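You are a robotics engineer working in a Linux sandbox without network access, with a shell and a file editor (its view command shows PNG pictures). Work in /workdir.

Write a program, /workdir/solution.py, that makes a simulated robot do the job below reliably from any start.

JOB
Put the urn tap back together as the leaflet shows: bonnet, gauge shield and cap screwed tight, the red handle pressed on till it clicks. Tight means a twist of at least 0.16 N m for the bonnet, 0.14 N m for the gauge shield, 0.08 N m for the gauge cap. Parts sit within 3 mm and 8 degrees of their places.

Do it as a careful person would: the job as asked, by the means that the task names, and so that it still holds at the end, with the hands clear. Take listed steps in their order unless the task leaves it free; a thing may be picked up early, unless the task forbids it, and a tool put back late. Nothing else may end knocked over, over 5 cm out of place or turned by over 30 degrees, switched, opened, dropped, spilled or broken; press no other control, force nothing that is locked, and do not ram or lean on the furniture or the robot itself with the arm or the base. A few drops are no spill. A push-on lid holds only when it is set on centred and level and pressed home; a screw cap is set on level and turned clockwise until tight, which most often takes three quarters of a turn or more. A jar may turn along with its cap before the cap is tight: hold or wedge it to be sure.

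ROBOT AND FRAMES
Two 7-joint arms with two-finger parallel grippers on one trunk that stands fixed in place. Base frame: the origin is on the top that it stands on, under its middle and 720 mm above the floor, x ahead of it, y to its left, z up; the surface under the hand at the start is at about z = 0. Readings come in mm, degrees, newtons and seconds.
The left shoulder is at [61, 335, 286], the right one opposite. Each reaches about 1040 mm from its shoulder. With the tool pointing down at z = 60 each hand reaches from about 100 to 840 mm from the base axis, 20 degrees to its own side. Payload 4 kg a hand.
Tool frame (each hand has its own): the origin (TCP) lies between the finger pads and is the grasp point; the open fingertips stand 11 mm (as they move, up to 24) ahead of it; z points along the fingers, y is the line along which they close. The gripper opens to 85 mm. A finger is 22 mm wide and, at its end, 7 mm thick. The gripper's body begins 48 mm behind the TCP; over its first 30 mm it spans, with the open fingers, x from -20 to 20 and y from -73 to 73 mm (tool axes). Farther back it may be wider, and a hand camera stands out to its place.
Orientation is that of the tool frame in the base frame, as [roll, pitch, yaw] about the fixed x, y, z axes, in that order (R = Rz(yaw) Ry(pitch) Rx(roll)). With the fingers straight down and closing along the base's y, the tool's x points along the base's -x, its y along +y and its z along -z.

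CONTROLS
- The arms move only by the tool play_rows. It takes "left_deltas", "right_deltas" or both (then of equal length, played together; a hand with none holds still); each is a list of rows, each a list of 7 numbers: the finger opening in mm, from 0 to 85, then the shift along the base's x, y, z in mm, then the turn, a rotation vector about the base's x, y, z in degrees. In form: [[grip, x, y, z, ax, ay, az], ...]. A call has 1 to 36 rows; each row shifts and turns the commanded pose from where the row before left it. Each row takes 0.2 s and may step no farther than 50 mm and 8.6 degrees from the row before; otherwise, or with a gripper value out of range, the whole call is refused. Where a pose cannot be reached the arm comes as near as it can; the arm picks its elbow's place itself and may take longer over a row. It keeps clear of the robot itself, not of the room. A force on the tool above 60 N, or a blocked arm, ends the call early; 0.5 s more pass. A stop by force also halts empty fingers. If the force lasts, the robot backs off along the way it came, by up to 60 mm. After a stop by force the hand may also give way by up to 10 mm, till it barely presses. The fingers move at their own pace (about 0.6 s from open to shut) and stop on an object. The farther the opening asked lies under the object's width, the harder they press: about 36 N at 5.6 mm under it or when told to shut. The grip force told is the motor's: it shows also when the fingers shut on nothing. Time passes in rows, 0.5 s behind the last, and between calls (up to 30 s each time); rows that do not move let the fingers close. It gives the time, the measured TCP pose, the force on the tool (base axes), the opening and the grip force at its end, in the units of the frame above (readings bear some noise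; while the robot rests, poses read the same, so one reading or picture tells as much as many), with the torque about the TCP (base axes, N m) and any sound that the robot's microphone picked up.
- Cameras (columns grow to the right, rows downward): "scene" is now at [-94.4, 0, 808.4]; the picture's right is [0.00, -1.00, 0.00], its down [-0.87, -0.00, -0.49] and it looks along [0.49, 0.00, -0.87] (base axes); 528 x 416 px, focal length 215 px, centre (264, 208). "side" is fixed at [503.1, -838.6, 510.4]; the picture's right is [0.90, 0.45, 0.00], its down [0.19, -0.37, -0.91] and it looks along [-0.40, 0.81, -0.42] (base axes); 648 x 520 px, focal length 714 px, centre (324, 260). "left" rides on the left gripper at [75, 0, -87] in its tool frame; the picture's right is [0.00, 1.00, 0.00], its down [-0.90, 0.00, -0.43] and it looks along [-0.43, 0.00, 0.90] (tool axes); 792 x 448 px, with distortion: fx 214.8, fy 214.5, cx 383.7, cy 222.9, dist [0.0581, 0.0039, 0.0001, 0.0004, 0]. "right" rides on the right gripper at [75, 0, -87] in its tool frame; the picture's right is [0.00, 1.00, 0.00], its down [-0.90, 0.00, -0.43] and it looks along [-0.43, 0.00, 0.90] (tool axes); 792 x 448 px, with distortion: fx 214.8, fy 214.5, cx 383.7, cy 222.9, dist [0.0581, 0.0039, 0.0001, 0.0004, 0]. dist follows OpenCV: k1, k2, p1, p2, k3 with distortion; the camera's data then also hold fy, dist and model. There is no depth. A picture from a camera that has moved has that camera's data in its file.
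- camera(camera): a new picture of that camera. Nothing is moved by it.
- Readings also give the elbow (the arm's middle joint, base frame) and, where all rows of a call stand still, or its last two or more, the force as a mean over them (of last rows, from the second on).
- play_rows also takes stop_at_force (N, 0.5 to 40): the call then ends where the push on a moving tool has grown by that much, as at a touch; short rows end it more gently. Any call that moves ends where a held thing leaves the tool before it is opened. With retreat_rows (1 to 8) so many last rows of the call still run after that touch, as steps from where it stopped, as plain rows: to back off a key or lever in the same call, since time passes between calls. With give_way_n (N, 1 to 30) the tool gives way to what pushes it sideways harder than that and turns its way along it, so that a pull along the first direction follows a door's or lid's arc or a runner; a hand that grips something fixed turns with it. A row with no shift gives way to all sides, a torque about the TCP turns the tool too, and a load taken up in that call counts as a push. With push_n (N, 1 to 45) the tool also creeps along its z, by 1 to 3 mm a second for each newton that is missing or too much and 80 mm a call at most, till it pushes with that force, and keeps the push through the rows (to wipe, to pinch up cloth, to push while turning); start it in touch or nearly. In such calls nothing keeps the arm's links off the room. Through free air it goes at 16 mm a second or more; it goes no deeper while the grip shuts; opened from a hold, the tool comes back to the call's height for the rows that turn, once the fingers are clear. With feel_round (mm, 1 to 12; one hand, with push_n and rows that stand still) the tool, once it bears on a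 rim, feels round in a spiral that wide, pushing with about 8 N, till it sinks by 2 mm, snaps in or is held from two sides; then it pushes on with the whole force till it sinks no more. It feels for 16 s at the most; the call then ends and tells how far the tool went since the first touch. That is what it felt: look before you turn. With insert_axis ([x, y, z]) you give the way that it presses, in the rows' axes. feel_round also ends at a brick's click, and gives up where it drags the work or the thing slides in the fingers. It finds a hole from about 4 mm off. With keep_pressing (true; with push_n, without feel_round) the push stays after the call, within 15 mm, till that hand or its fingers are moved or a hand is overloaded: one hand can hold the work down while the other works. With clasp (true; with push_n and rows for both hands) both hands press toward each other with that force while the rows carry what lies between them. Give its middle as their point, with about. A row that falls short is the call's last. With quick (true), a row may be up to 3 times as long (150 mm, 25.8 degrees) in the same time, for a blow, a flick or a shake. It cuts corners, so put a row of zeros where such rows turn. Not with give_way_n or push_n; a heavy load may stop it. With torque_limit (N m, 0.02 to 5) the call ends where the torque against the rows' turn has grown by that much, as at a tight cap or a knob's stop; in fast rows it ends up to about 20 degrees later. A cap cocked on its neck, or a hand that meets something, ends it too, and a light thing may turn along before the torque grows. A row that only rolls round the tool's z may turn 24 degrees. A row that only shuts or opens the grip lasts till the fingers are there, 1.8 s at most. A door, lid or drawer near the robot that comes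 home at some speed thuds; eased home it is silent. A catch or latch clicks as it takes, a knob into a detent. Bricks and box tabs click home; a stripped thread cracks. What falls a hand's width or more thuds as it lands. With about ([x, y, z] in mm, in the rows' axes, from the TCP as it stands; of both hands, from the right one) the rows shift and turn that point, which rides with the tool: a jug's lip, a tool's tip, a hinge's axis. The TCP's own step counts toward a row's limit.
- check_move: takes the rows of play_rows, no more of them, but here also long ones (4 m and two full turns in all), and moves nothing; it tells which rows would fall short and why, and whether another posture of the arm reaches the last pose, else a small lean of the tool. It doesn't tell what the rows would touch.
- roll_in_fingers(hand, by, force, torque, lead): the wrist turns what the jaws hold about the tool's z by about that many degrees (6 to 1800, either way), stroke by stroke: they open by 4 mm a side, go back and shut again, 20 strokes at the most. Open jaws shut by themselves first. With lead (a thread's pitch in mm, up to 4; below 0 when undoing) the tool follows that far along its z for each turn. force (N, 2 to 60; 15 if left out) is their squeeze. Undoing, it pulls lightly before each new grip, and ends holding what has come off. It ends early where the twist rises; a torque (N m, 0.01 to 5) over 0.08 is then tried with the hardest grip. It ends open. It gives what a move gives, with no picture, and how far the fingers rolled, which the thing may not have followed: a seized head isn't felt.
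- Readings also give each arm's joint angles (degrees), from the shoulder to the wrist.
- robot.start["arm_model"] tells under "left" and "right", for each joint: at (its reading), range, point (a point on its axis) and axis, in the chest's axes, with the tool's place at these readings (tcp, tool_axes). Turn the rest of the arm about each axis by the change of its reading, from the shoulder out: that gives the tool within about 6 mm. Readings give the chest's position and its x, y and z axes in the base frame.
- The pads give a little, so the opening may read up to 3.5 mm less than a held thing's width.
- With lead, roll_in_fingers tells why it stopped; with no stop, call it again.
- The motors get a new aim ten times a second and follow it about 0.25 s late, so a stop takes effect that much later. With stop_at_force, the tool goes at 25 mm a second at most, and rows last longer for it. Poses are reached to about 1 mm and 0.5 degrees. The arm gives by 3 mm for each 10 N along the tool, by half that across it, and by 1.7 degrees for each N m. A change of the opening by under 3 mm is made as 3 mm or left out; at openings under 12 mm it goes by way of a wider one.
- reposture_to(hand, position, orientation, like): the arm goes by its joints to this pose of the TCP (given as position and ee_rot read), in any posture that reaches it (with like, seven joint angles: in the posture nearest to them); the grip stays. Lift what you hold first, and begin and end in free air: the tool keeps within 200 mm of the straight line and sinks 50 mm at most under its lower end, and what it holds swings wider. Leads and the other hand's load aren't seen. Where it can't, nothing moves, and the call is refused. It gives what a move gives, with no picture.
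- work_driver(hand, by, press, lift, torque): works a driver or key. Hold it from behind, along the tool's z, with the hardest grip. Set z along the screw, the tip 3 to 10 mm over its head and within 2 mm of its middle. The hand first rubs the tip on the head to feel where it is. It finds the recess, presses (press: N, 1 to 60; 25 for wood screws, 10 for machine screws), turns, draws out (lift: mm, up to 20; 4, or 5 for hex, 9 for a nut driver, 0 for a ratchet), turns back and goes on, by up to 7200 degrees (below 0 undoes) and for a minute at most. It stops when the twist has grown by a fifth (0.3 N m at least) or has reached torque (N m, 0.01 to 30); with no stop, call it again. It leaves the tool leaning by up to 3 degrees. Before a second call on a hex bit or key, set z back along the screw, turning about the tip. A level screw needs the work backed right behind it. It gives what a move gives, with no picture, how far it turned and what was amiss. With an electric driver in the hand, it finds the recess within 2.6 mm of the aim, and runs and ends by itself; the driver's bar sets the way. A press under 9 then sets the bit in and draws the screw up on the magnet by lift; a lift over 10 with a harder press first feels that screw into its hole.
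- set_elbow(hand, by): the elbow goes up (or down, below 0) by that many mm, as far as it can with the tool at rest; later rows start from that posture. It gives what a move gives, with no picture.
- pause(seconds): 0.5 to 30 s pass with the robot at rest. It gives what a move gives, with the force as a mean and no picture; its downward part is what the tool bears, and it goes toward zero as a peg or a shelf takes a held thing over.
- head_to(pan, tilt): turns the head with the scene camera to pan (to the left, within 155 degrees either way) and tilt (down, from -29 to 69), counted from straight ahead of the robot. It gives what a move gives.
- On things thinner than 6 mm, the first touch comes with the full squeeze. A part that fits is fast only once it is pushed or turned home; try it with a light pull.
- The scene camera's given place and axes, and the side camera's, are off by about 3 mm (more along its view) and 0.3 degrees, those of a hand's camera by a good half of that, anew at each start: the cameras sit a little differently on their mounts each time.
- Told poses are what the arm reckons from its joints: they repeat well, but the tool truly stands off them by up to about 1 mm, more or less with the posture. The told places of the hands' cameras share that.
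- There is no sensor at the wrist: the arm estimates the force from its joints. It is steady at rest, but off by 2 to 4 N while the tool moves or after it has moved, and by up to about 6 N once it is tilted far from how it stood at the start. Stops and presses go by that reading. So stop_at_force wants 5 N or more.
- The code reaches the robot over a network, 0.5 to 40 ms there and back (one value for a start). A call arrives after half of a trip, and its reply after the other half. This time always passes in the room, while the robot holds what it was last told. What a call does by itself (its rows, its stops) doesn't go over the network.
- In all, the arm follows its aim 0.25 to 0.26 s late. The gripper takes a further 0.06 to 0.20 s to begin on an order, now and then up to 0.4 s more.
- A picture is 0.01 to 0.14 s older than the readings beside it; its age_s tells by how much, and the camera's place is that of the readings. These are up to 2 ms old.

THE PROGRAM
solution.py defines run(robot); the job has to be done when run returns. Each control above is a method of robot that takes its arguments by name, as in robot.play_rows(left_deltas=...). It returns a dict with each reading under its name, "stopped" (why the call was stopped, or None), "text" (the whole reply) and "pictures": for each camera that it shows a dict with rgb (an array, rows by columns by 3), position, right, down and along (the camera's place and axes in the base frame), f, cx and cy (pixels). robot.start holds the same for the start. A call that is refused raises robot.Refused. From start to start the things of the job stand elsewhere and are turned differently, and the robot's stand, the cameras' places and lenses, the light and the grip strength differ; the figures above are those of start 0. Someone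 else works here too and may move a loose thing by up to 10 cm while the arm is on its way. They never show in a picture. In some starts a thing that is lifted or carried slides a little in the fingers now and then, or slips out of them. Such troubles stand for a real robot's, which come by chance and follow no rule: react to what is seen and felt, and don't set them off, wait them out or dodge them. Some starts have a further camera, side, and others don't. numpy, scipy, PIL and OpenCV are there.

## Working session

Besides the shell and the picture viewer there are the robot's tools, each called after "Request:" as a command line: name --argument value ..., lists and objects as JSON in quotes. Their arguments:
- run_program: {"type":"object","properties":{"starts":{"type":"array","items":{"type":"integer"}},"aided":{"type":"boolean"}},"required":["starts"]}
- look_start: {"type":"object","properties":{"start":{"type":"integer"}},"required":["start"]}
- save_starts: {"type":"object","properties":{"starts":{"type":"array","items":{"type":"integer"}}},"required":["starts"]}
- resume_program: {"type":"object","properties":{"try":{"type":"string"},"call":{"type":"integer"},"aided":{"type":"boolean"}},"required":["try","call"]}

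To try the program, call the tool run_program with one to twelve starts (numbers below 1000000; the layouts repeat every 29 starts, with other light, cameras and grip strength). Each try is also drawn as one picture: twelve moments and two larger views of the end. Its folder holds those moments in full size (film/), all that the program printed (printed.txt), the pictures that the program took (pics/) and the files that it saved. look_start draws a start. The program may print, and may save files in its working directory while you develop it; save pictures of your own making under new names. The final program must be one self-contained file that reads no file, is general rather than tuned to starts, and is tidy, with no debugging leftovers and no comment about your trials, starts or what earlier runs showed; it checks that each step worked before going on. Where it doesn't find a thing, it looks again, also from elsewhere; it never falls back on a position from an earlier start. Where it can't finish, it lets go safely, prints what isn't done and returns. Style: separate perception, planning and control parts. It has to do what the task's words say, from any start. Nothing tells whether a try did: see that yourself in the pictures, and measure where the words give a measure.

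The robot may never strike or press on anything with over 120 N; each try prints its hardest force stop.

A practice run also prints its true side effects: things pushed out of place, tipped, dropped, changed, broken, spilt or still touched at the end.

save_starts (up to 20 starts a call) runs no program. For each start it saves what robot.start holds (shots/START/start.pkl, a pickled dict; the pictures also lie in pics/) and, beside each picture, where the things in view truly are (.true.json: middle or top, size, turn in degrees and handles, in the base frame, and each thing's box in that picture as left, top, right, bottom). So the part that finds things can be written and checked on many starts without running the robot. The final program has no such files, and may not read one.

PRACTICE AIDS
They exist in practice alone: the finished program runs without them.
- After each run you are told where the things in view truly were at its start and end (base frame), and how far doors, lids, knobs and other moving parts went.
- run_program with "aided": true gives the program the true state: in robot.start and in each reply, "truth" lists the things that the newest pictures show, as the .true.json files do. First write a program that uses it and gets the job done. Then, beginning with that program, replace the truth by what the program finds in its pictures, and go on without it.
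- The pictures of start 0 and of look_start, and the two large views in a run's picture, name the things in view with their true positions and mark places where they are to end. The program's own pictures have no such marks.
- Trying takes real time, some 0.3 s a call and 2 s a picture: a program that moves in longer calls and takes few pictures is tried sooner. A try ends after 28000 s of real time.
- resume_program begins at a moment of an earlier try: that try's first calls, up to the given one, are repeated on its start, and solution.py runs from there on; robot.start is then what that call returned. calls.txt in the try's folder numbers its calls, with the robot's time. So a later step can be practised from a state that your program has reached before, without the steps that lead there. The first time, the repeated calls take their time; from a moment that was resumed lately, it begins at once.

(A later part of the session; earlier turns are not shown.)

```bash
cd /workdir && cat src/g_find.py
```

```text
def tilt_of(pose):
    """0 for an upright thing, 90 for one that lies, 180 for one upside down."""
    return 90 * round(angle_between(pose.axis, Z) / 90)


def yaw_of(pose):
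    return bearing(pose.axis if tilt_of(pose) == 90 else pose.R[:, 0] * pose.axis[2])


def postures(kind):
    """The ways in which a thing can rest on the table: its tilt, its turn end for end, and whether it is on edge."""
    if kind is TAP or kind is BLOCK:
        return [(0, 0, False)] + [(0, 180, False)] * (kind is BLOCK)
    return ([(0, 0, False), (90, 0, False)] + [(90, 180, False), (180, 0, False)] * (not kind.two_ended)
            + [(90, 0, True), (90, 180, True)] * (not kind.round))


def silhouette_colour(kind, pose, views):
    """How well a thing in this pose would have its colour in the pictures."""
    shares = []
    for view in views:
        mask = view.draw(np.zeros_like(view.covered), kind.shape.placed(pose)) > view.covered
        if mask.any():
            shares.append(likeness(view, kind.colour)[mask].mean() / 255)
    return np.mean(shares) if shares else 0.0


def footprint_peaks(kind, tilt, views, favour, count=4):
    """Places and yaws where a patch of a thing's colour, as large as its footprint, has bare table round it."""
    def mean_over(mask, values):
        return cv2.filter2D(values, -1, np.float32(mask / mask.sum()), borderType=cv2.BORDER_CONSTANT)

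    corners = kind.resting(tilt).apply(kind.shape.corners)
    level = min(kind.level, (1 if kind.clear else 0.7) * corners[:, 2].max())
    patch, bare = colour_map(views, kind.colour, level), bare_map(views, 0.6 * level)
    outline = cv2.convexHull(np.float32(corners[:, :2]))[:, 0]
    reach = int(np.hypot(*outline.T).max() / CELL) + 8
    responses, yaws = [], [0] if kind.round and tilt != 90 else np.arange(0, 360 if kind is TAP else 180, 10)
    for yaw in yaws:
        inside = np.zeros((2 * reach + 1,) * 2, np.uint8)
        cells = outline @ turn(Z, yaw)[:2, :2].T / CELL + reach
        cv2.fillConvexPoly(inside, np.int32(cells[:, ::-1] * 8), 1, shift=3)
        near, far = (cv2.dilate(inside, np.ones((n, n))) for n in (7, 13))
        contrast = mean_over(inside, patch) - mean_over(near - inside, patch)
        responses.append(contrast * (0.1 + mean_over(far - near, bare) ** 2))
    response, which, peaks = favour * np.max(responses, 0), np.argmax(responses, 0), []
    least = max(0.04, 0.3 * response.max())
    while len(peaks) < count and response.max() > least:
        cell = np.unravel_index(response.argmax(), response.shape)
        peaks.append((GROUND[cell], yaws[which[cell]], response[cell]))
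        response[level_distance(GROUND, GROUND[cell]) < min(reach * CELL, 60)] = 0
    return peaks


def nearest_views(views, points, count=3):
    """The nearest views that show a fair share of some points."""
    seeing = [view for view in views if view.shows(points).mean() > 0.4]
    return sorted(seeing, key=lambda view: np.linalg.norm(view.pose.p - points.mean(0)))[:count]


def settle(kind, guess, views, reach, turns):
    """Fit a thing that rests on the table, from a guess that may be off by reach and turned by up to turns."""
    middle = guess.apply(kind.middle)
    views = nearest_views(views, guess.apply(kind.shape.corners))
    if not views:
        return Match(guess)
    if kind.round and tilt_of(guess) != 90:
        turns = 0.0
    pixel = np.linalg.norm(views[0].pose.p - middle) / views[0].focal[0]
    guesses = [guess.turned(turn(Z, yaw), middle) for yaw in np.linspace(-turns, turns, 2 * int(0.8 * turns ** 0.5) + 1)]
    guess = shift_search(kind.shape, guesses, views, level_shifts(reach, max(pixel, reach / 10)))
    match = fit(kind.shape, guess, views, (3, 3, 0.5, 0, 0, min(turns, 5)), kind.middle, reaches=(2, 1.5, 1.2, 1.2))
    match.colour = min(silhouette_colour(kind, match.pose, views) * (3 if kind.clear and not tilt_of(guess) else 1), 1)
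    return match


def candidates(kind, views, favour):
    """Matches for a thing anywhere on the table; favour is a map of how likely each place is."""
    matches, peaks = [], {}
    for tilt, flip, on_edge in postures(kind):
        if tilt not in peaks:
            peaks[tilt] = footprint_peaks(kind, tilt, views, favour)
        for place, yaw, response in peaks[tilt]:
            guess = kind.resting(tilt, place, yaw + flip, on_edge)
            matches.append(settle(kind, guess, views, 8, 8 if kind.long else 30))
            matches[-1].footprint = response * (0.7 if tilt and not kind.long else 1)
    return [match for match in matches if match.convincing and favour[cell_of(match.pose.apply(kind.middle))]]


def close_match(kind, believed, views):
    """The best match near a believed pose, in whichever posture the thing may have been mistaken for that."""
    lies, matches = tilt_of(believed) == 90, []
    for tilt, flip, on_edge in postures(kind):
        if (tilt == 90) == lies or not kind.long:
            guess = kind.resting(tilt, believed.apply(kind.middle), yaw_of(believed) + flip, on_edge)
            matches.append(settle(kind, guess, views, 10, (8 if lies else 30) if kind.long else 90))
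            matches[-1].score += 0.03 * (angle_between(guess.axis, believed.axis) < 6)
    return max(matches, key=lambda match: match.score * (match.colour + 0.1) ** 0.5)


ROOM_CELL, ROOM_MOST = 2 * CELL, 60.0
FAINT = dict(spring=0.05, tube=0.22, shield=0.42)  # how well, in edges and colour, these have to show against the tap


def clutter_heights(views, occupied):
    """A map of how high unknown things may stand.

    Navy plates are stands with a post on them; large pale things are leaflets, which slope up and away.
    """
    def patches(colour, least, size):
        mask = ndimage.binary_closing(occupied & (colour_map(views, colour, 0) > least), np.ones((5, 5)))
        return ndimage.binary_opening(ndimage.binary_fill_holes(mask), np.ones((size, size)))

    occupied = ndimage.binary_opening(ndimage.binary_fill_holes(occupied), np.ones((4, 4)))
    leaflets = ndimage.binary_dilation(patches("white", 0.3, 36), iterations=8) & occupied
    slopes = np.minimum(1.8 * CELL * np.cumsum(leaflets, 0), 270) * leaflets
    return np.max([45 * occupied, 180 * patches("navy", 0.15, 24), slopes], axis=0)


def distance_grid(heights):
    """For each cell of the room, its distance from what a map of heights shows; exact up to 20 cells."""
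    level = np.dstack([cv2.distanceTransform(np.uint8(z >= heights), cv2.DIST_L2, cv2.DIST_MASK_PRECISE)
                       for z in np.arange(0, 375, ROOM_CELL)]).clip(0, 99)
    grid = level.copy()
    for up in range(1, 21):
        np.minimum(grid[..., up:], np.hypot(level[..., :-up], up), out=grid[..., up:])
    return (grid - 1) * ROOM_CELL


class Scene:
    """What is believed to stand where."""

    def __init__(self, feet):
        self.fixed = [(MAST, at())] + [(ARM_FOOT, Pose(foot)) for foot in feet]
        self.tap = self.block = None
        self.free = self.strange = None  # maps of the free mat, and of the unknown things that have been there all along
        self.clutter = self.wall = None  # a grid of distances from unknown things, and how far ahead the wall is
        self.loose, self.fitted = {}, {}  # poses of the parts that are not yet in the tap, and of those that are
        self.handled = {}  # the parts that have been in a hand, each as the load that it last was
        self.ruled_out = []  # parts, each with a place where a close look showed something else

    def assembly(self, but=None):
        """Shapes and poses of the tap and of what is in it."""
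        parts = [(PARTS[name].shape, pose) for name, pose in self.fitted.items() if name != but]
        return [(TAP.shape, self.tap)] + parts if self.tap else []

    def things(self, but=None):
        """Shapes and poses of all that is known."""
        parts = [(PARTS[name].shape, pose) for name, pose in self.loose.items() if name != but]
        return self.fixed + self.assembly(but) + parts + [(BLOCK.shape, self.block)] * bool(self.block)

    def apart(self, views, but=None):
        """The views, less what the known things stand in front of."""
        hulls = [hull for shape, pose in self.things(but) for hull in shape.placed(pose)]
        return [view.cover(hulls) for view in views]

    def in_tap(self, shape, pose, but=None):
        """A shape less the edges that the tap and its parts hide when it has this pose."""
        for other, place in self.assembly(but):
            if other is not shape:
                shape = shape.behind(other, pose.inverse() @ place)
        return shape

    def from_clutter(self, points):
        """How far points are from the nearest unknown thing, or from the wall."""
        cells = np.moveaxis((points - GROUND[0, 0]) / ROOM_CELL, -1, 0)
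        return np.minimum(ndimage.map_coordinates(self.clutter, cells, order=1, mode="nearest"), self.wall - points[..., 0])

    def room(self, points, but=None):
        """How far points are from the nearest thing, up to ROOM_MOST."""
        room = np.minimum(self.from_clutter(points), ROOM_MOST)
        for shape, pose in self.things(but):
            corners = pose.apply(shape.corners)
            near = ((points > corners.min(0) - ROOM_MOST) & (points < corners.max(0) + ROOM_MOST)).all(-1)
            if near.any():
                room[near] = np.minimum(room[near], shape.distance(pose.local(points[near])))
        return room

    def survey(self, views):
        """Find anew, in pictures of the whole table, all that is loose on it."""
        self.loose, self.block = {}, None
        self.tap = self.tap or self.search(TAP, views)
        if not self.tap:
            return
        self.block = self.search(BLOCK, views)
        if "tube" not in self.fitted and (pose := self.tube_in_block(views)):
            self.loose["tube"] = pose
        for name in PARTS:
            if name not in self.fitted and name not in self.loose:
                self.find(name, views, self.handled[name].last_place if name in self.handled else None)
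        self.wall = self.wall or far_edge(views)
        views = self.apart(views)
        bare = bare_map(views, 0) * (colour_map(views, "white", 0) < 0.8)
        self.free = (bare == 1) & (colour_map(views, "mat", 0) > 0.2)
        self.strange = bare == 0 if self.strange is None else self.strange & (bare < 1)
        self.clutter = distance_grid(ndimage.maximum_filter(clutter_heights(views, bare == 0), 2)[::2, ::2])

    def search(self, kind, views, left=None):
        """The likeliest pose of a thing on the table, or None.

        One that has left a place is looked for round that, and not among the things that have been there all along.
        """
        def merit(match):
            place = match.pose.apply(kind.middle)
            doubts = sum(other is kind and level_distance(place, there) < 20 for other, there in self.ruled_out)
            return match.score * match.colour * match.footprint * 0.3 ** doubts

        if left is None:
            favour = 1 / (1 + (level_distance(GROUND, self.tap.p if self.tap else 250 * X) / 520) ** 4)
        else:
            favour = ~ndimage.binary_fill_holes(self.strange) / (1 + (level_distance(GROUND, left) / 320) ** 2)
        matches = candidates(kind, self.apart(views), favour)
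        return max(matches, key=merit).pose if matches else None

    def find(self, name, views, left):
        """Search the pictures for a part, which may have left some place."""
        if pose := name == "tube" and self.tube_in_block(views) or self.search(PARTS[name], views, left):
            self.loose[name] = pose

    def tube_in_block(self, views):
        """The tube's pose if it stands in the draining block, else None."""
        if not self.block:
            return None
        guess = self.block @ TUBE_IN_BLOCK
        shape = PARTS["tube"].shape.only(lambda points, eye: points[:, 2] > 40)
        match = fit(shape, guess, nearest_views(views, guess.apply([[0, 0, 90]])), (0.6, 0.6, 0.3, 0.5, 0.5, 0), reaches=(2, 1.5, 1.2))
        return match.pose if match.score > 0.08 else None

    def sight(self, name, views):
        """Correct a loose part's pose from close pictures; forget it if the last of them does not show it.

        If it has moved, the older pictures are taken out of the list.
        """
        kind, believed, newest = PARTS[name], self.loose.pop(name), views[-1:]
        if name == "tube" and self.block and level_distance(believed.p, self.block.p) < 30 and not tilt_of(believed):
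            block, self.block = self.block, None
            match = settle(BLOCK, block, self.apart(newest), 6, 4)
            if match.convincing:
                self.block = fit(BLOCK.shape, match.pose, self.apart(views), (2, 2, 1, 0, 0, 2)).pose
            else:
                self.block = self.search(BLOCK, newest, block.p)
            self.find(name, views, believed.p)
        elif not nearest_views(self.apart(newest), believed.apply(kind.shape.corners)):
            self.loose[name] = believed
        elif (match := close_match(kind, believed, self.apart(newest))).convincing:
            if level_distance(match.pose.apply(kind.middle), believed.apply(kind.middle)) > 4.5:
                del views[:-1]
            if len(views) > 1:
                pose = close_match(kind, believed, self.apart(views)).pose
                spread = (2, 2, 1, 0, 0, 3 * (tilt_of(pose) == 90 or not kind.round))
                match = fit(kind.shape, pose, self.apart(views[-2:]), spread, kind.middle)
            self.loose[name] = match.pose
        else:
            del views[:-1]
            self.rule_out(name, believed)
            self.find(name, newest, believed.p)

    def rule_out(self, name, pose):
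        """Note that what was taken for a part did not turn out to be it."""
        self.ruled_out.append((PARTS[name], pose.apply(PARTS[name].middle)))

    def match_in_tap(self, name, guess, views):
        """The pose of a part on its way into the tap, which may sit higher than guessed; None if it is not seen."""
        kind, shape = PARTS[name], self.in_tap(PARTS[name].shape, guess, name)
        shifts = np.vstack([level_shifts(min(3 + z / 2, 7), 1) + z * Z for z in range(-2, 18)])
        match = fit(shape, shift_search(shape, [guess], views, shifts), views, (1, 1, 1.5, 2, 2, 4 * (not kind.round)),
                    kind.middle, reaches=(2, 1.5, 1.2))
        match.colour = silhouette_colour(kind, match.pose, views)
        self.dbg = match
        seen = match.score > 0.3 and match.score * match.colour > FAINT[name] if name in FAINT else match.convincing
        return match.pose if seen else None

    def sight_fitted(self, step, views):
        """Note where a part is that may be in the tap; tells whether it sits in its place. The last view looks straight down."""
        name, home = step.part, self.tap @ at(step.x, 0, step.home)
        self.loose.pop(name, None)
        if step.sunk:
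            face = home.apply(ring_samples(PARTS[name].width / 2 - 2, PARTS[name].height, 1)[0])
            lit, shaded = (sampled(views[-1], colour, face)[0].mean() > 0.6 for colour in (PARTS[name].colour, "rust"))
            pose = self.match_in_tap(name, home.at_height(step.rests - 4), views) if lit else home if shaded else None
        else:
            pose = self.match_in_tap(name, home, views)
        if pose and pose.p[2] < home.p[2] + step.slack and level_distance(pose.p, home.p) < 6:
            self.fitted[name] = home
        elif pose:
            self.loose[name] = pose
        return name in self.fitted

    def sight_target(self, step, views):
        """Where a part's underside has to be as it first meets something, and where as it comes to rest."""
        shape = self.in_tap(TAP.shape, self.tap)
        guess = shift_search(shape, [Pose(self.tap.p * LEVEL, turn(Z, yaw_of(self.tap)))], views, level_shifts(4, 0.8))
        self.tap = tap = fit(shape, guess, views, (2, 2, 1.5, 0.15, 0.15, 1), [step.x, 0, 60], reaches=(2, 1.5, 1.2)).pose
        rim = shape.only(lambda points, eye: (level_distance(points, step.x * X) < 16) & (points[:, 2] > 50))
        tap = fit(rim, tap, views, (0.7, 0.7, 0.3, 0, 0, 0), reaches=(1.5, 1.2)).pose
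        meets, rests = tap.apply([[step.x, 0, step.meets], [step.x, 0, step.rests]])
        if step.over and PARTS[step.over].colour != "glass":
            kind, guess = PARTS[step.over], tap @ at(step.x, 0, step_of(step.over).home)
            top = self.in_tap(kind.shape, guess, step.over).only(lambda points, eye: points[:, 2] > kind.height - 12)
            guess = shift_search(top, [guess], views, level_shifts(1.5 + kind.height / 12, 0.5))
            place = fit(top, guess, views, (1, 1, 0.4, 0, 0, 0), reaches=(1.5, 1.2, 1.2)).pose.p
            meets = place * LEVEL + meets[2] * Z
        return meets, rests if step.centred else meets * LEVEL + rests[2] * Z

    def sight_load(self, load, view, tool, opening):
        """Correct the pose of a part in the fingers if a picture clearly shows it elsewhere; tells whether it does."""
        held, kind, view = load.pose, load.kind, view.seen_from(tool)
        shape = self.in_tap(kind.shape, tool @ held).finer()
        if kind.soft:
            shape = shape.only(lambda points, eye: abs(held.apply(points)[:, 1]) < 0.3 * opening)
        pads, axes = fingertips(opening) * Z, np.column_stack([np.cross(Y, held.axis), Y, held.axis])

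        def best(guesses, shifts, slack):
            if not kind.round:
                guesses = [guess.turned(turn(guess.axis, angle)) for guess in guesses for angle in range(-16, 17, 8)]
            guess = shift_search(shape, guesses, [view], shifts)
            return fit(shape, guess, [view], (0.4, 0.3, slack, 0.3, 1.5 * slack, 4 * (not kind.round)), guess.local(pads), axes,
                       reaches=(2, 1.5, 1.2))

        there = best([held], np.zeros((1, 3)), 0.5)
        moved = best([held.turned(turn(Y, angle), pads) for angle in (range(-12, 13, 3) if kind.long else [0])],
                     np.outer(np.arange(-16, 16.1, 0.5), -tool.R[2]), 1.0)
        self.dbg = there, moved
        slid = moved.score > there.score + 0.2 and moved.evidence > 1.5 * there.evidence and moved.score > 0.5
        if slid:
            load.pose = moved.pose
        return slid
```

```bash
cd /workdir && cat src/i_plan.py src/c_models.py
```

```text
PARK = (55, 420, 330, 0)  # stations of an arm: bearing, distance from its foot, height, twist
SURVEYS = ((PARK, (12, 270, 300, -12), (-35, 330, 300, 35), (-66, 260, 300, 50)),
           ((100, 280, 300, -80), (30, 260, 300, -90), (-20, 260, 300, 90), (-50, 380, 300, 0), (-82, 260, 300, 90)))
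STAND_OFF, HOVER, LEAST_ROOM, TRAVEL_ROOM, TRAVEL_HEIGHT = 45.0, 28.0, 3.0, 20.0, 60.0
SHOULDER_ROOM, UNDER_SHOULDER = 210.0, 170.0  # the tool keeps this far from the other arm's foot, or this low
ELBOW_ROOM = 80.0  # from the middle of the arm's links
EASY = 4.5  # the cost up to which a plan is as good as any


@dataclass
class Plan:
    """Tool poses for one hand to go through, with its fingers at some opening."""
    hand: str
    poses: list
    cost: float
    opening: float = 0.0
    part: Pose = None  # where the part is taken to be
    direct: bool = False  # its grip is the one that the tap needs


def ranked(plans):
    return sorted((plan for plan in plans if plan.cost < np.inf), key=lambda plan: plan.cost)


def filled(poses, shift=15.0, spin=6.0):
    """The same way in steps of at most this shift and spin."""
    dense = [poses[0]]
    for a, b in zip(poses, poses[1:]):
        distance, angle = a.gap(b)
        dense += [a.toward(b, share) for share in np.linspace(0, 1, int(max(distance / shift, angle / spin) - 0.01) + 2)[1:]]
    return dense


@dataclass(frozen=True)
class Grip:
    """A way to take a part that has some pose."""
    kind: Kind
    part: Pose
    yaw: float  # where the camera is
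    lean: float = 0.0  # of the fingers, that way
    roll: float = 0.0  # of the fingers, to the side
    waist: float = 0.0  # where on the part; none for a grip from straight above, as the tap needs it

    @property
    def opening(self):
        return (self.kind.girth(self.waist) if self.waist else self.kind.width) + (9 if self.roll else 14)

    @property
    def tool(self):
        kind, part, rolled = self.kind, self.part, turn(heading(self.yaw), self.roll)
        R = rolled @ tool_down(self.yaw) @ turn(Y, self.lean)
        if not self.waist:
            return Pose(part.apply(kind.grip * Z) - R[:, 2] * fingertips(kind.width), R)
        if tilt_of(part) == 90:
            least = (2 * PAD_HALF * np.cos(np.radians(self.lean)) + 2.5) * (R[:, 2] @ part.axis < -0.5)
            middle = part.apply(min(max(self.waist, least), kind.height) * Z)
            depth = middle[2] - 1.8 - abs(rolled[2, :2]).max() * (self.opening / 2 + 8)
            corner = middle - depth / rolled[2, 2] * rolled[:, 2]
        else:
            foot = min(part.p[2], part.apply(kind.height * Z)[2])
            corner = part.apply(kind.middle) * LEVEL - 3 * np.sign(self.lean) * heading(self.yaw)
            corner += (foot + max(self.waist - 10, 1.8)) * Z
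        return Pose(corner - R @ [-PAD_HALF * np.sign(self.lean), 0, fingertips(kind.girth(self.waist))], R)

    @property
    def cost(self):
        """Of a grip that is less sure, or in which the part cannot be brought nearer to upright."""
        if not self.waist:
            return 0.0
        before, after = tilt_of(self.part), tilt_of(self.part.turned(righting(self.kind, self.tool, self.part)))
        return (3 + abs(abs(self.lean) - 51 * (after < before)) / 25 + 0.5 * (self.lean < 0)
                + 5 * (after == before > 0) + abs(self.roll) / 6 + 2 * (self.waist != self.kind.waists[0]))


def top_grips(kind, part):
    """Grips on an upright part from straight above."""
    yaws = np.arange(0, 360, 15) if kind.round else yaw_of(part) + np.array([0, 180])
    return [Grip(kind, part, yaw) for yaw in yaws if not tilt_of(part)]


def side_grips(kind, part):
    """Grips that only serve to move a part or to stand it up."""
    if tilt_of(part) != 90:
        return [Grip(kind, part, yaw, lean, 0, kind.waists[0]) for yaw in range(0, 360, 15) for lean in range(-59, 72, 10)]
    ends = [part] + [part.turned(turn(part.R[:, 0], 180), part.apply(kind.middle))] * kind.two_ended
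    choices = product(ends, yaw_of(part) + np.array([0, 180]), range(-60, 71, 10), range(-14, 15, 7), kind.waists)
    grips = (Grip(kind, *choice) for choice in choices)
    return [grip for grip in grips if grip.part.apply(grip.waist * Z)[2] > 0.7 * abs(grip.roll)]


def righting(kind, tool, part):
    """The rotation that brings a held part into its next resting posture: one nearer to upright if the grip allows."""
    def hand_stays_above(spin):
        corners = part.turned(spin, tool.p).apply(kind.shape.corners)
        return tool.turned(spin).apply(HAND_BODY)[:, 2].min() > corners[:, 2].min() + 2

    tilt, fingers = tilt_of(part), tool.axis * LEVEL
    upright = swing(part.axis, Z)
    if tilt == 0 or tilt == 90 and fingers @ part.axis < -0.55 and hand_stays_above(upright):
        return upright
    along = unit(part.axis * LEVEL if tilt == 90 else -fingers)
    lying = swing(part.axis, along - np.tan(np.radians(kind.dip)) * Z)
    if tilt == 180 and not (np.linalg.norm(fingers) > 0.55 and hand_stays_above(lying)):
        return swing(part.axis, -Z)
    return lying


class Planner:
    """Proposes ways for the hands, the best first. It moves nothing."""

    def __init__(self, scene, models):
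        self.scene, self.models = scene, models

    def clearances(self, poses, points, but=None):
        """For each tool pose, how near points in the tool's frame come to anything; below 0 if into the table."""
        placed = np.array([pose.apply(points) for pose in poses])
        return np.where(placed[..., 2].min(1) > -0.5, self.scene.room(placed, but).min(1), -1)

    def crowding(self, poses, points, but=None):
        """The cost of coming near things; infinite if too near."""
        room = self.clearances(poses, points, but).min()
        return np.inf if room < LEAST_ROOM else 8 / room

    def arm_stays_clear(self, hand, joints, poses):
        """Whether elbow and forearm keep off the things on the table while the tool goes through poses."""
        room = self.scene.from_clutter(self.models[hand].sweep(joints, filled(poses, 30, 8))).min(0)
        return room.min() > min(room[0] - 3, ELBOW_ROOM)

    def other_foot(self, hand):
        return next(model.foot for other, model in self.models.items() if other != hand)

    def strain(self, hand, poses):
        """The cost of the most awkward pose, and of coming near the other arm; infinite if one is out of reach."""
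        nearest = min(level_distance(pose.backed(by).p, self.other_foot(hand)) for pose in poses for by in (40, 150, 300))
        return self.models[hand].strain(poses).max() + (150 / nearest) ** 4

    def climbs(self, hand, pose, height):
        """Ways from a pose to a height: straight up, or slanting to stay in reach or away from the other shoulder."""
        model, top = self.models[hand], pose.at_height(height)
        if not model.within_reach([top]):
            levels = model.within_reach([pose] + [pose.at_height(z) for z in np.arange(pose.p[2], height, 10)])
            erect = top.turned(swing(top.axis, -Z))
            tops = [top.shifted(-model.overreach(top)) for top in filled([top, erect])]
            return [[(levels or [pose])[-1], (model.within_reach(tops) or tops[::-1])[0]]]
        away = (pose.p - self.other_foot(hand)) * LEVEL
        lacking = SHOULDER_ROOM - np.linalg.norm(away)
        slanting = [pose.at_height(max(pose.p[2], UNDER_SHOULDER)), top.shifted(lacking * unit(away))]
        return [slanting] * bool(lacking > 0 and height > UNDER_SHOULDER) + [[top]]

    def routes(self, hand, start, twist, goal, points, lowest):
        """Clear ways from start to goal, each in three legs: up, round the arm's foot, and up or down."""
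        first, last = self.clearances([start, goal], points) - 1
        far = level_distance(start.p, goal.p) > 100
        for height in np.arange(max(start.p[2], lowest * far), max(start.p[2] + 1, 460), 25):
            for up, down in product(self.climbs(hand, start, height), self.climbs(hand, goal, height)):
                arc = self.models[hand].arc(up[-1], down[-1], twist)
                across = filled([up[-1], *arc])
                places = np.array([pose.p for pose in across])
                needed = np.minimum(first + 0.15 * level_distance(places, start.p), last + 0.15 * level_distance(places, goal.p))
                if (min(pose.apply(points)[:, 2].min() for pose in across) > TRAVEL_HEIGHT * far
                        and (self.clearances(across, points) > np.minimum(needed, TRAVEL_ROOM)).all()
                        and self.clearances(filled([start, *up]), points).min() > min(first, 6)
                        and self.clearances(filled([goal, *down]), points).min() > min(last, 6)):
                    yield [up, arc, [*down[:-1], goal]]

    def overhead(self, tool, points, room):
        """The lowest pose beside and above a tool's pose that has the camera where the tool was, or None."""
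        for up in (0, 30, 60, 90):
            look = tool.shifted(up * Z - CAMERA_OFFSET * unit(tool.R[:, 0] * LEVEL))
            if self.clearances(filled([look, tool.shifted(up * Z)]), points).min() > room:
                return look
        return None

    def takes(self, name, grips, hands):
        """Plans to take a part: a pose to look at it from, two to come near it, the grip, and two to lift it."""
        plans = []
        for grip in grips:
            tool, points = grip.tool, hand_points(grip.opening)
            lifted = tool.shifted((20 if grip.part.p[2] > 3 and not tilt_of(grip.part) else 4) * Z)
            near, out = tool.backed(STAND_OFF), lifted.backed(STAND_OFF)
            cost = self.crowding([tool, lifted, *filled([tool.backed(8), near, out])], points, name)
            if cost == np.inf or grip.kind.shape.distance(grip.part.local(tool.apply(points))).min() < 0:
                continue
            look = tool.backed(100) if grip.waist else self.overhead(tool.backed(60), points, 6)
            between = look and (look if grip.waist else near.at_height(look.p[2]))
            if look and self.crowding(filled([between, near]), points, name) < 2:
                plans += [Plan(hand, [look, between, near, tool, lifted, out], cost + grip.cost + self.strain(hand, [look, tool]),
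                               grip.opening, grip.part, not grip.waist) for hand in hands]
        return ranked(plans)

    def fetches(self, name, inserters):
        """Plans to take a loose part: for the tap if that is easy, else also to put it down better."""
        kind, part = PARTS[name], self.scene.loose[name]
        direct = self.takes(name, top_grips(kind, part), inserters)
        yield from (plan for plan in direct if plan.cost < EASY)
        yield from ranked([plan for plan in direct if plan.cost >= EASY] + self.takes(name, side_grips(kind, part), HANDS))

    def spots(self, hands, near, tried):
        """Free places on the table from which one of these hands easily takes a part, the best of the untried first."""
        spots = GROUND[::12, ::12][ndimage.uniform_filter(np.float32(self.scene.free), 25, mode="constant")[::12, ::12] > 0.93]
        spots = spots[level_distance(spots, self.scene.tap.p) < 330]
        room = np.min([self.scene.room(spots + z * Z) for z in (10, 50, 100)], axis=0)
        reach = np.min([abs(level_distance(spots, self.models[hand].foot) - 440) for hand in hands], axis=0)
        feet = np.min([level_distance(spots, pose.p) for _, pose in self.scene.fixed], axis=0)
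        cost = level_distance(spots, near) / 300 + (reach / 170) ** 4 + (150 / feet) ** 4 + (ROOM_MOST - room) / 10
        cost += sum(2.0 * (level_distance(spots, place) < 45) for place in tried)
        return spots[room > 35][np.argsort(cost[room > 35])]

    def set_downs(self, hand, tool, load, opening, inserters, tried=()):
        """Plans to put a held part where it is better taken again: a pose above, the one to let go at, one to leave by."""
        kind, empty, loaded = load.kind, hand_points(opening + 12), hand_points(opening, load)
        tool = tool.turned(righting(kind, tool, tool @ load.pose))
        for spot in islice(self.spots(inserters, tool.p, tried), 0, 60, 2):
            plans = []
            for yaw in range(0, 360, 30):
                down = tool.turned(turn(Z, yaw))
                lowest = min((down @ load.pose).apply(kind.shape.corners)[:, 2].min(), down.apply(empty)[:, 2].min() - 1)
                down = down.shifted(spot - (down @ load.pose).apply(kind.middle) * LEVEL - lowest * Z)
                poses = [down.shifted(35 * Z), down, down.backed(STAND_OFF + 10)]
                cost = self.strain(hand, poses)
                if cost < np.inf:
                    cost += self.crowding(poses[:1], loaded) + self.crowding(poses, empty)
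                    part = down @ load.pose
                    plans.append(Plan(hand, poses, cost, opening + 12, kind.resting(tilt_of(part), spot, yaw_of(part))))
            for plan in ranked(plans)[:4]:
                if plan.cost < EASY and self.promising(load.name, plan.part, inserters):
                    yield plan

    def promising(self, name, part, inserters):
        """Whether a part in this pose can be taken in a grip that gets it on, and that would be chosen."""
        if not tilt_of(part):
            return any(plan.cost < EASY for plan in self.takes(name, top_grips(PARTS[name], part), inserters))
        return any(plan.cost < EASY + 3 for grip in side_grips(PARTS[name], part) if grip.cost < EASY
                   for plan in self.takes(name, [grip], HANDS))

    def insertions(self, step, hand, load=None):
        """Plans to bring a part into the tap: a pose to look down on its place, two above it, and the lowest."""
        kind, tap = PARTS[step.part], self.scene.tap
        load = load or Load(step.part, Grip(kind, at(), 0).tool.inverse())
        empty, loaded = hand_points(kind.width + 12), hand_points(kind.width, load)
        plans = []
        for yaw in yaw_of(tap) + np.arange(0, 360, 15 if kind.round else 180):
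            R = swing(tool_down(yaw) @ load.pose.axis, Z) @ tool_down(yaw)
            hover, lowest = (Pose(tap.apply([step.x, 0, z]) - R @ load.pose.p, R) for z in (step.clears + HOVER, step.rests))
            look = self.overhead(hover, loaded, 12)
            if look:
                room = self.clearances([lowest.backed(by) for by in (4, 20, 45)], empty, step.over).min()
                cost = self.strain(hand, [look, lowest]) + (2 / room if room > 2 else np.inf) + (look.p[2] - hover.p[2]) / 90
                plans.append(Plan(hand, [look, hover.at_height(look.p[2]), hover, lowest], cost, kind.width + 12))
        return ranked(plans)

    def extractions(self, step, part, hands):
        """Plans to take a part out of the tap again: a pose beside its place, two above the part, and the grip."""
        off = (part.p - self.scene.tap.apply([step.x, 0, step.rests])) * (not step.sunk)
        for plan in ranked(plan for hand in hands for plan in self.insertions(step, hand)):
            look, *above, lowest = plan.poses
            yield Plan(plan.hand, [look, *(pose.shifted(off * LEVEL) for pose in above),
                                   lowest.shifted(off * LEVEL + max(off[2], 1) * Z)], plan.cost, plan.opening)

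    def inspections(self, step):
        """Plans to look at a part's place from aside, and then from straight above."""
        return ranked(Plan(hand, plan.poses[2::-1], plan.cost, plan.opening)
                      for hand in HANDS for plan in self.insertions(step, hand))


# ======================================================================================
# Models of the tap, its parts and the robot
# ======================================================================================


def ring(radius, low, high, bore=None):
    """An upright cylinder of which only the top face gives sharp edges."""
    return Lathe([(low, radius), (high, radius)], [(high - 26, bore), (high, bore)] if bore else (),
                 rings=[(high, r) for r in (radius, bore) if r], sides=False)


@dataclass
class Kind:
    """What is known of a thing beforehand. Its frame has the origin in the middle of its underside."""
    label: str
    shape: Shape
    colour: str
    grip: float = 0.0  # the fingertips' height on it when it is taken from straight above
    waists: tuple = ()  # the heights at which it can be taken in any other way, the best first
    squeeze: float = 0.0  # the opening to ask for
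    dip: float = 0.0  # how far its axis slopes when it lies
    two_ended: bool = False  # either end may be up
    soft: bool = False  # it gives between the fingers
    level: float = 99.0  # its colour is looked for no higher than this

    def __post_init__(self):
        corners = self.shape.corners
        self.height = corners[:, 2].max()
        self.middle = self.height / 2 * Z
        self.round = all(isinstance(piece, Lathe) for piece, _ in self.shape.pieces)
        self.clear = self.colour == "glass"  # standing, it shows little but its top rim
        self.long = np.ptp(corners, axis=0).max() > 45

    def girth(self, height):
        """Across it at a height."""
        return 2 * self.shape.corners[abs(self.shape.corners[:, 2] - height) < 9, 0].max(
            initial=self.shape.pieces[0][0].radius(height))

    @property
    def width(self):
        """Across it where it is taken from straight above."""
        return self.girth(self.waists[0]) if self.round else 2 * self.shape.pieces[1][0].high[1]

    def resting(self, tilt, place=(0, 0), yaw=0.0, on_edge=False):
        """Its pose on the table, upright (0), lying (90) or upside down (180), with its middle over a place."""
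        flat = tilt == 90 and not on_edge
        R = turn(Z, yaw) @ turn(Y, tilt + self.dip * flat) @ turn(Z, 90 * flat)
        return Pose(np.array([*(place[:2] - (R @ self.middle)[:2]), -(self.shape.corners @ R[2]).min()]), R)


WIDE_RIM, NARROW_RIM, NARROW_X = 72.0, 90.0, 67.9  # the tap's frame stands under its wide socket, x along the pipe

TAP = Kind("tap body", Shape(
    Block([-33.9, -33.4, 0], [135, 33.4, 6.5]), Block([106.5, -19.5, 7], [117.3, 19.5, 71.5]),
    ring(15.3, 40, WIDE_RIM, 12.1), (ring(11.9, 40, NARROW_RIM, 8.1), at(NARROW_X)),
    *[(ring(4.7, 6, 12), at(x, y)) for x in (-24.1, 126.8) for y in (-25, 25)],
    plain=[(Lathe([(0, 11), (105, 11)]), at(z=48, R=turn(Y, 90))), Block([96, -16, 32], [106, 16, 64]),
           Lathe([(18, 8), (40, 8)])], spacing=2.0), "navy", level=6)
BLOCK = Kind("draining block", Shape(Block([-50, -20, 0], [50, 20, 18]), (ring(4.2, 6, 18), at(-25)),
                                     (ring(7.5, 6, 18), at(25)), spacing=2.0), "white")
TUBE_IN_BLOCK = at(25, 0, 4)

PARTS = dict(  # in the order in which they are looked for, the plainest to see first
    bonnet=Kind("bonnet", Shape(Lathe(
        [(0, 20.2), (23, 20.3), (41.5, 14)], [(0, 16.5), (14, 16.5), (28, 4.6), (41.5, 4.6)],
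        rings=[(0, 20.2), (0, 16.5), (41.5, 14), (41.5, 4.6)])), "black", grip=8, waists=(14,), squeeze=30),
    cap=Kind("gauge cap", Shape(Lathe(
        [(0, 15.7), (13.5, 15.7), (15, 14.2)], [(0, 12.8), (11, 12.8)], rings=[(0, 15.7), (0, 12.8), (15, 14.2)])),
        "yellow", grip=3, waists=(9,)),
    cup=Kind("seat cup", Shape(Lathe([(0, 8.5), (3, 10.6), (22, 10.6)], [(6, 4.8), (22, 4.8)])),
             "blue", grip=14, waists=(16,), squeeze=16.5, soft=True),
    handle=Kind("tap handle", Shape(Lathe([(0, 10), (16.2, 10)], [(0, 5), (12, 5)]),
                                    Block([-6.9, -4.7, 16.2], [6.9, 4.7, 49.4], 3.7)), "red", grip=20, waists=(12, 42), dip=8.7),
    seal=Kind("gauge seal", Shape(Lathe([(0, 7), (8, 7)], [(0, 3), (8, 3)]), spacing=0.8),
              "orange", grip=4, waists=(6,), squeeze=8, two_ended=True, soft=True),
    stem=Kind("valve stem", Shape(Lathe(
        [(0, 3.1), (2, 4), (14, 4), (14, 7.9), (17.3, 7.9), (17.3, 4), (50.7, 4), (52.5, 3.1)],
        rings=[(0, 3.1), (14, 7.9), (17.3, 7.9), (17.3, 4), (52.3, 3.3)])), "green", grip=30, waists=(38,), dip=6.7, level=12),
    shield=Kind("gauge shield", Shape(Lathe(
        [(0, 15.8), (14, 15.8), (14, 11.8), (96, 11.8)], [(0, 12.5), (10, 12.5), (10, 8.5), (96, 8.5)])),
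        "metal", grip=76, waists=(81, 55, 7), dip=2.8),
    spring=Kind("valve spring", Shape(Lathe([(0, 7.2), (16, 7.2)], [(0, 5.3), (16, 5.3)])),
                "metal", grip=4, waists=(10,), squeeze=8, two_ended=True),
    tube=Kind("sight tube", Shape(Lathe([(0, 7), (100, 7)], [(0, 5.3), (100, 5.3)])),
              "glass", grip=76, waists=(85, 50), squeeze=10, two_ended=True),
)


@dataclass(frozen=True)
class Step:
    """One picture of the leaflet: a part, its place along the pipe, and the heights of its underside on its way in."""
    part: str
    x: float
    meets: float  # where it first has to fit into or over something
    rests: float  # where it is let go, or its thread begins
    home: float  # where it ends
    over: str = ""  # the part that it has to fit first; otherwise that is the socket
    centred: float = 0.0  # where it has to be over the socket's middle, if that differs
    torque: float = 0.0  # the twist that it is screwed down with, N m
    clicks: bool = False
    play: float = 2.5  # how far above where it rests it may stop and still be in
    slack: float = 3.0  # how far above its place it may seem to be in a picture
    sunk: bool = False  # it ends out of the light, deep in its socket

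    @property
    def clears(self):
        """The height of what stands in its place before it."""
        return step_of(self.over).home + PARTS[self.over].height if self.over else self.meets


STEPS = (Step("cup", 0, WIDE_RIM, 58.5, 57.5),
         Step("stem", 0, 79.5, 66, 65.5, over="cup", slack=3.5),
         Step("spring", 0, 118, 85, 83, over="stem", slack=5),
         Step("bonnet", 0, 80.5, 69.5, 64.3, over="stem", centred=73, torque=0.3, play=5),
         Step("handle", 0, 118, 109, 106, over="stem", clicks=True, slack=6),
         Step("seal", NARROW_X, NARROW_RIM, 86.3, 66, play=1.4, sunk=True),
         Step("tube", NARROW_X, NARROW_RIM, 74.3, 74, slack=7),
         Step("shield", NARROW_X, 165, 88, 82, over="tube", centred=94, torque=0.3, play=6),
         Step("cap", NARROW_X, 178, 177, 172, over="shield", torque=0.2, play=4))


def step_of(name):
    return next(step for step in STEPS if step.part == name)


MAST = Shape(Lathe([(0, 50), (45, 50)]), Lathe([(45, 38), (85, 38)]), Block([-105, -27, 85], [77, 27, 105]),
             (Lathe([(0, 18), (660, 18)]), at(z=105, R=turn(Y, -14))))
ARM_FOOT = Shape(Lathe([(0, 48), (290, 48)]))

CAMERA_OFFSET, PAD_HALF = 75.0, 11.0  # along the tool's x
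HAND_BODY = np.vstack(
    [block.skin(14) for block in (Block([20, -17, -116], [99, 17, -78]), Block([-64, -25, -119], [-38, 25, -76]),
                                  Block([-45, -48, -174], [79, 48, -141]))]
    + [ring_samples(44 if z > -170 else 54, z, 22)[0] for z in range(-95, -370, -22)])
FINGER_EDGES = np.array([
    [[10.32, 48.62, 8.04], [9.83, 42.35, 8.48]], [[8.15, 42.65, 10.84], [-4.46, 42.65, 11.04]],
    [[-11.2, 42.65, 5.08], [-11.26, 42.65, -23.98]], [[10.17, 49.48, 2.24], [11.1, 48.51, 7.34]],
    [[6.67, 55.95, -21.04], [6.93, 55.62, -5.07]], [[16.74, 33.31, -62.78], [16.71, 40.26, -54.6]],
    [[9.62, 14.66, -48.32], [9.47, 7.72, -48.25]], [[9.65, 6.94, -48.6], [9.55, 0.95, -50.16]],
    [[6.19, 66.94, -32.74], [6.69, 60.49, -30.93]], [[-12.43, 62.28, -39.45], [-12.41, 60.82, -50.65]],
    [[7.62, 22.65, -53.93], [7.76, 20.14, -51.74]], [[7.53, 19.47, -51.19], [7.52, 16.09, -49.72]],
    [[11.52, 72.04, -56.12], [11.49, 74.04, -40.6]]])


def fingertips(opening):
    """How far the fingertips stand ahead of the TCP."""
    return np.sqrt(57.5 ** 2 - (37 - (85.4 - opening) / 2) ** 2) - 33


def finger_blocks(opening):
    """Pads, knuckles and links of both fingers, in the tool frame."""
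    tip, y = fingertips(opening), opening / 2
    one = [([-PAD_HALF, y, tip - 8], [PAD_HALF, y + 8, tip]), ([-PAD_HALF, y, tip - 38], [PAD_HALF, y + 13, tip - 8]),
           ([-20, y, tip - 58], [20, y + 32, tip - 38]), ([-20, 0, -95], [20, max(y + 32, 64), tip - 58])]
    return [Block(low, high) for low, high in one] + [
        Block([low[0], -high[1], low[2]], [high[0], -low[1], high[2]]) for low, high in one]


def hand_points(opening, load=None):
    """Points all over a hand and what it holds, in the tool frame."""
    points = [HAND_BODY] + [block.skin(8 if block.high[0] < 20 else 14) for block in finger_blocks(opening)]
    if load:
        points.append(load.pose.apply(load.kind.shape.corners[::2]))
    return np.vstack(points)


@dataclass
class Load:
    """A part in a hand, with its pose in the tool frame."""
    name: str
    pose: Pose
    last_place: np.ndarray = None  # of its middle in the room, while it was held

    @property
    def kind(self):
        return PARTS[self.name]


class Trouble(Exception):
    """Something did not go as planned."""
```

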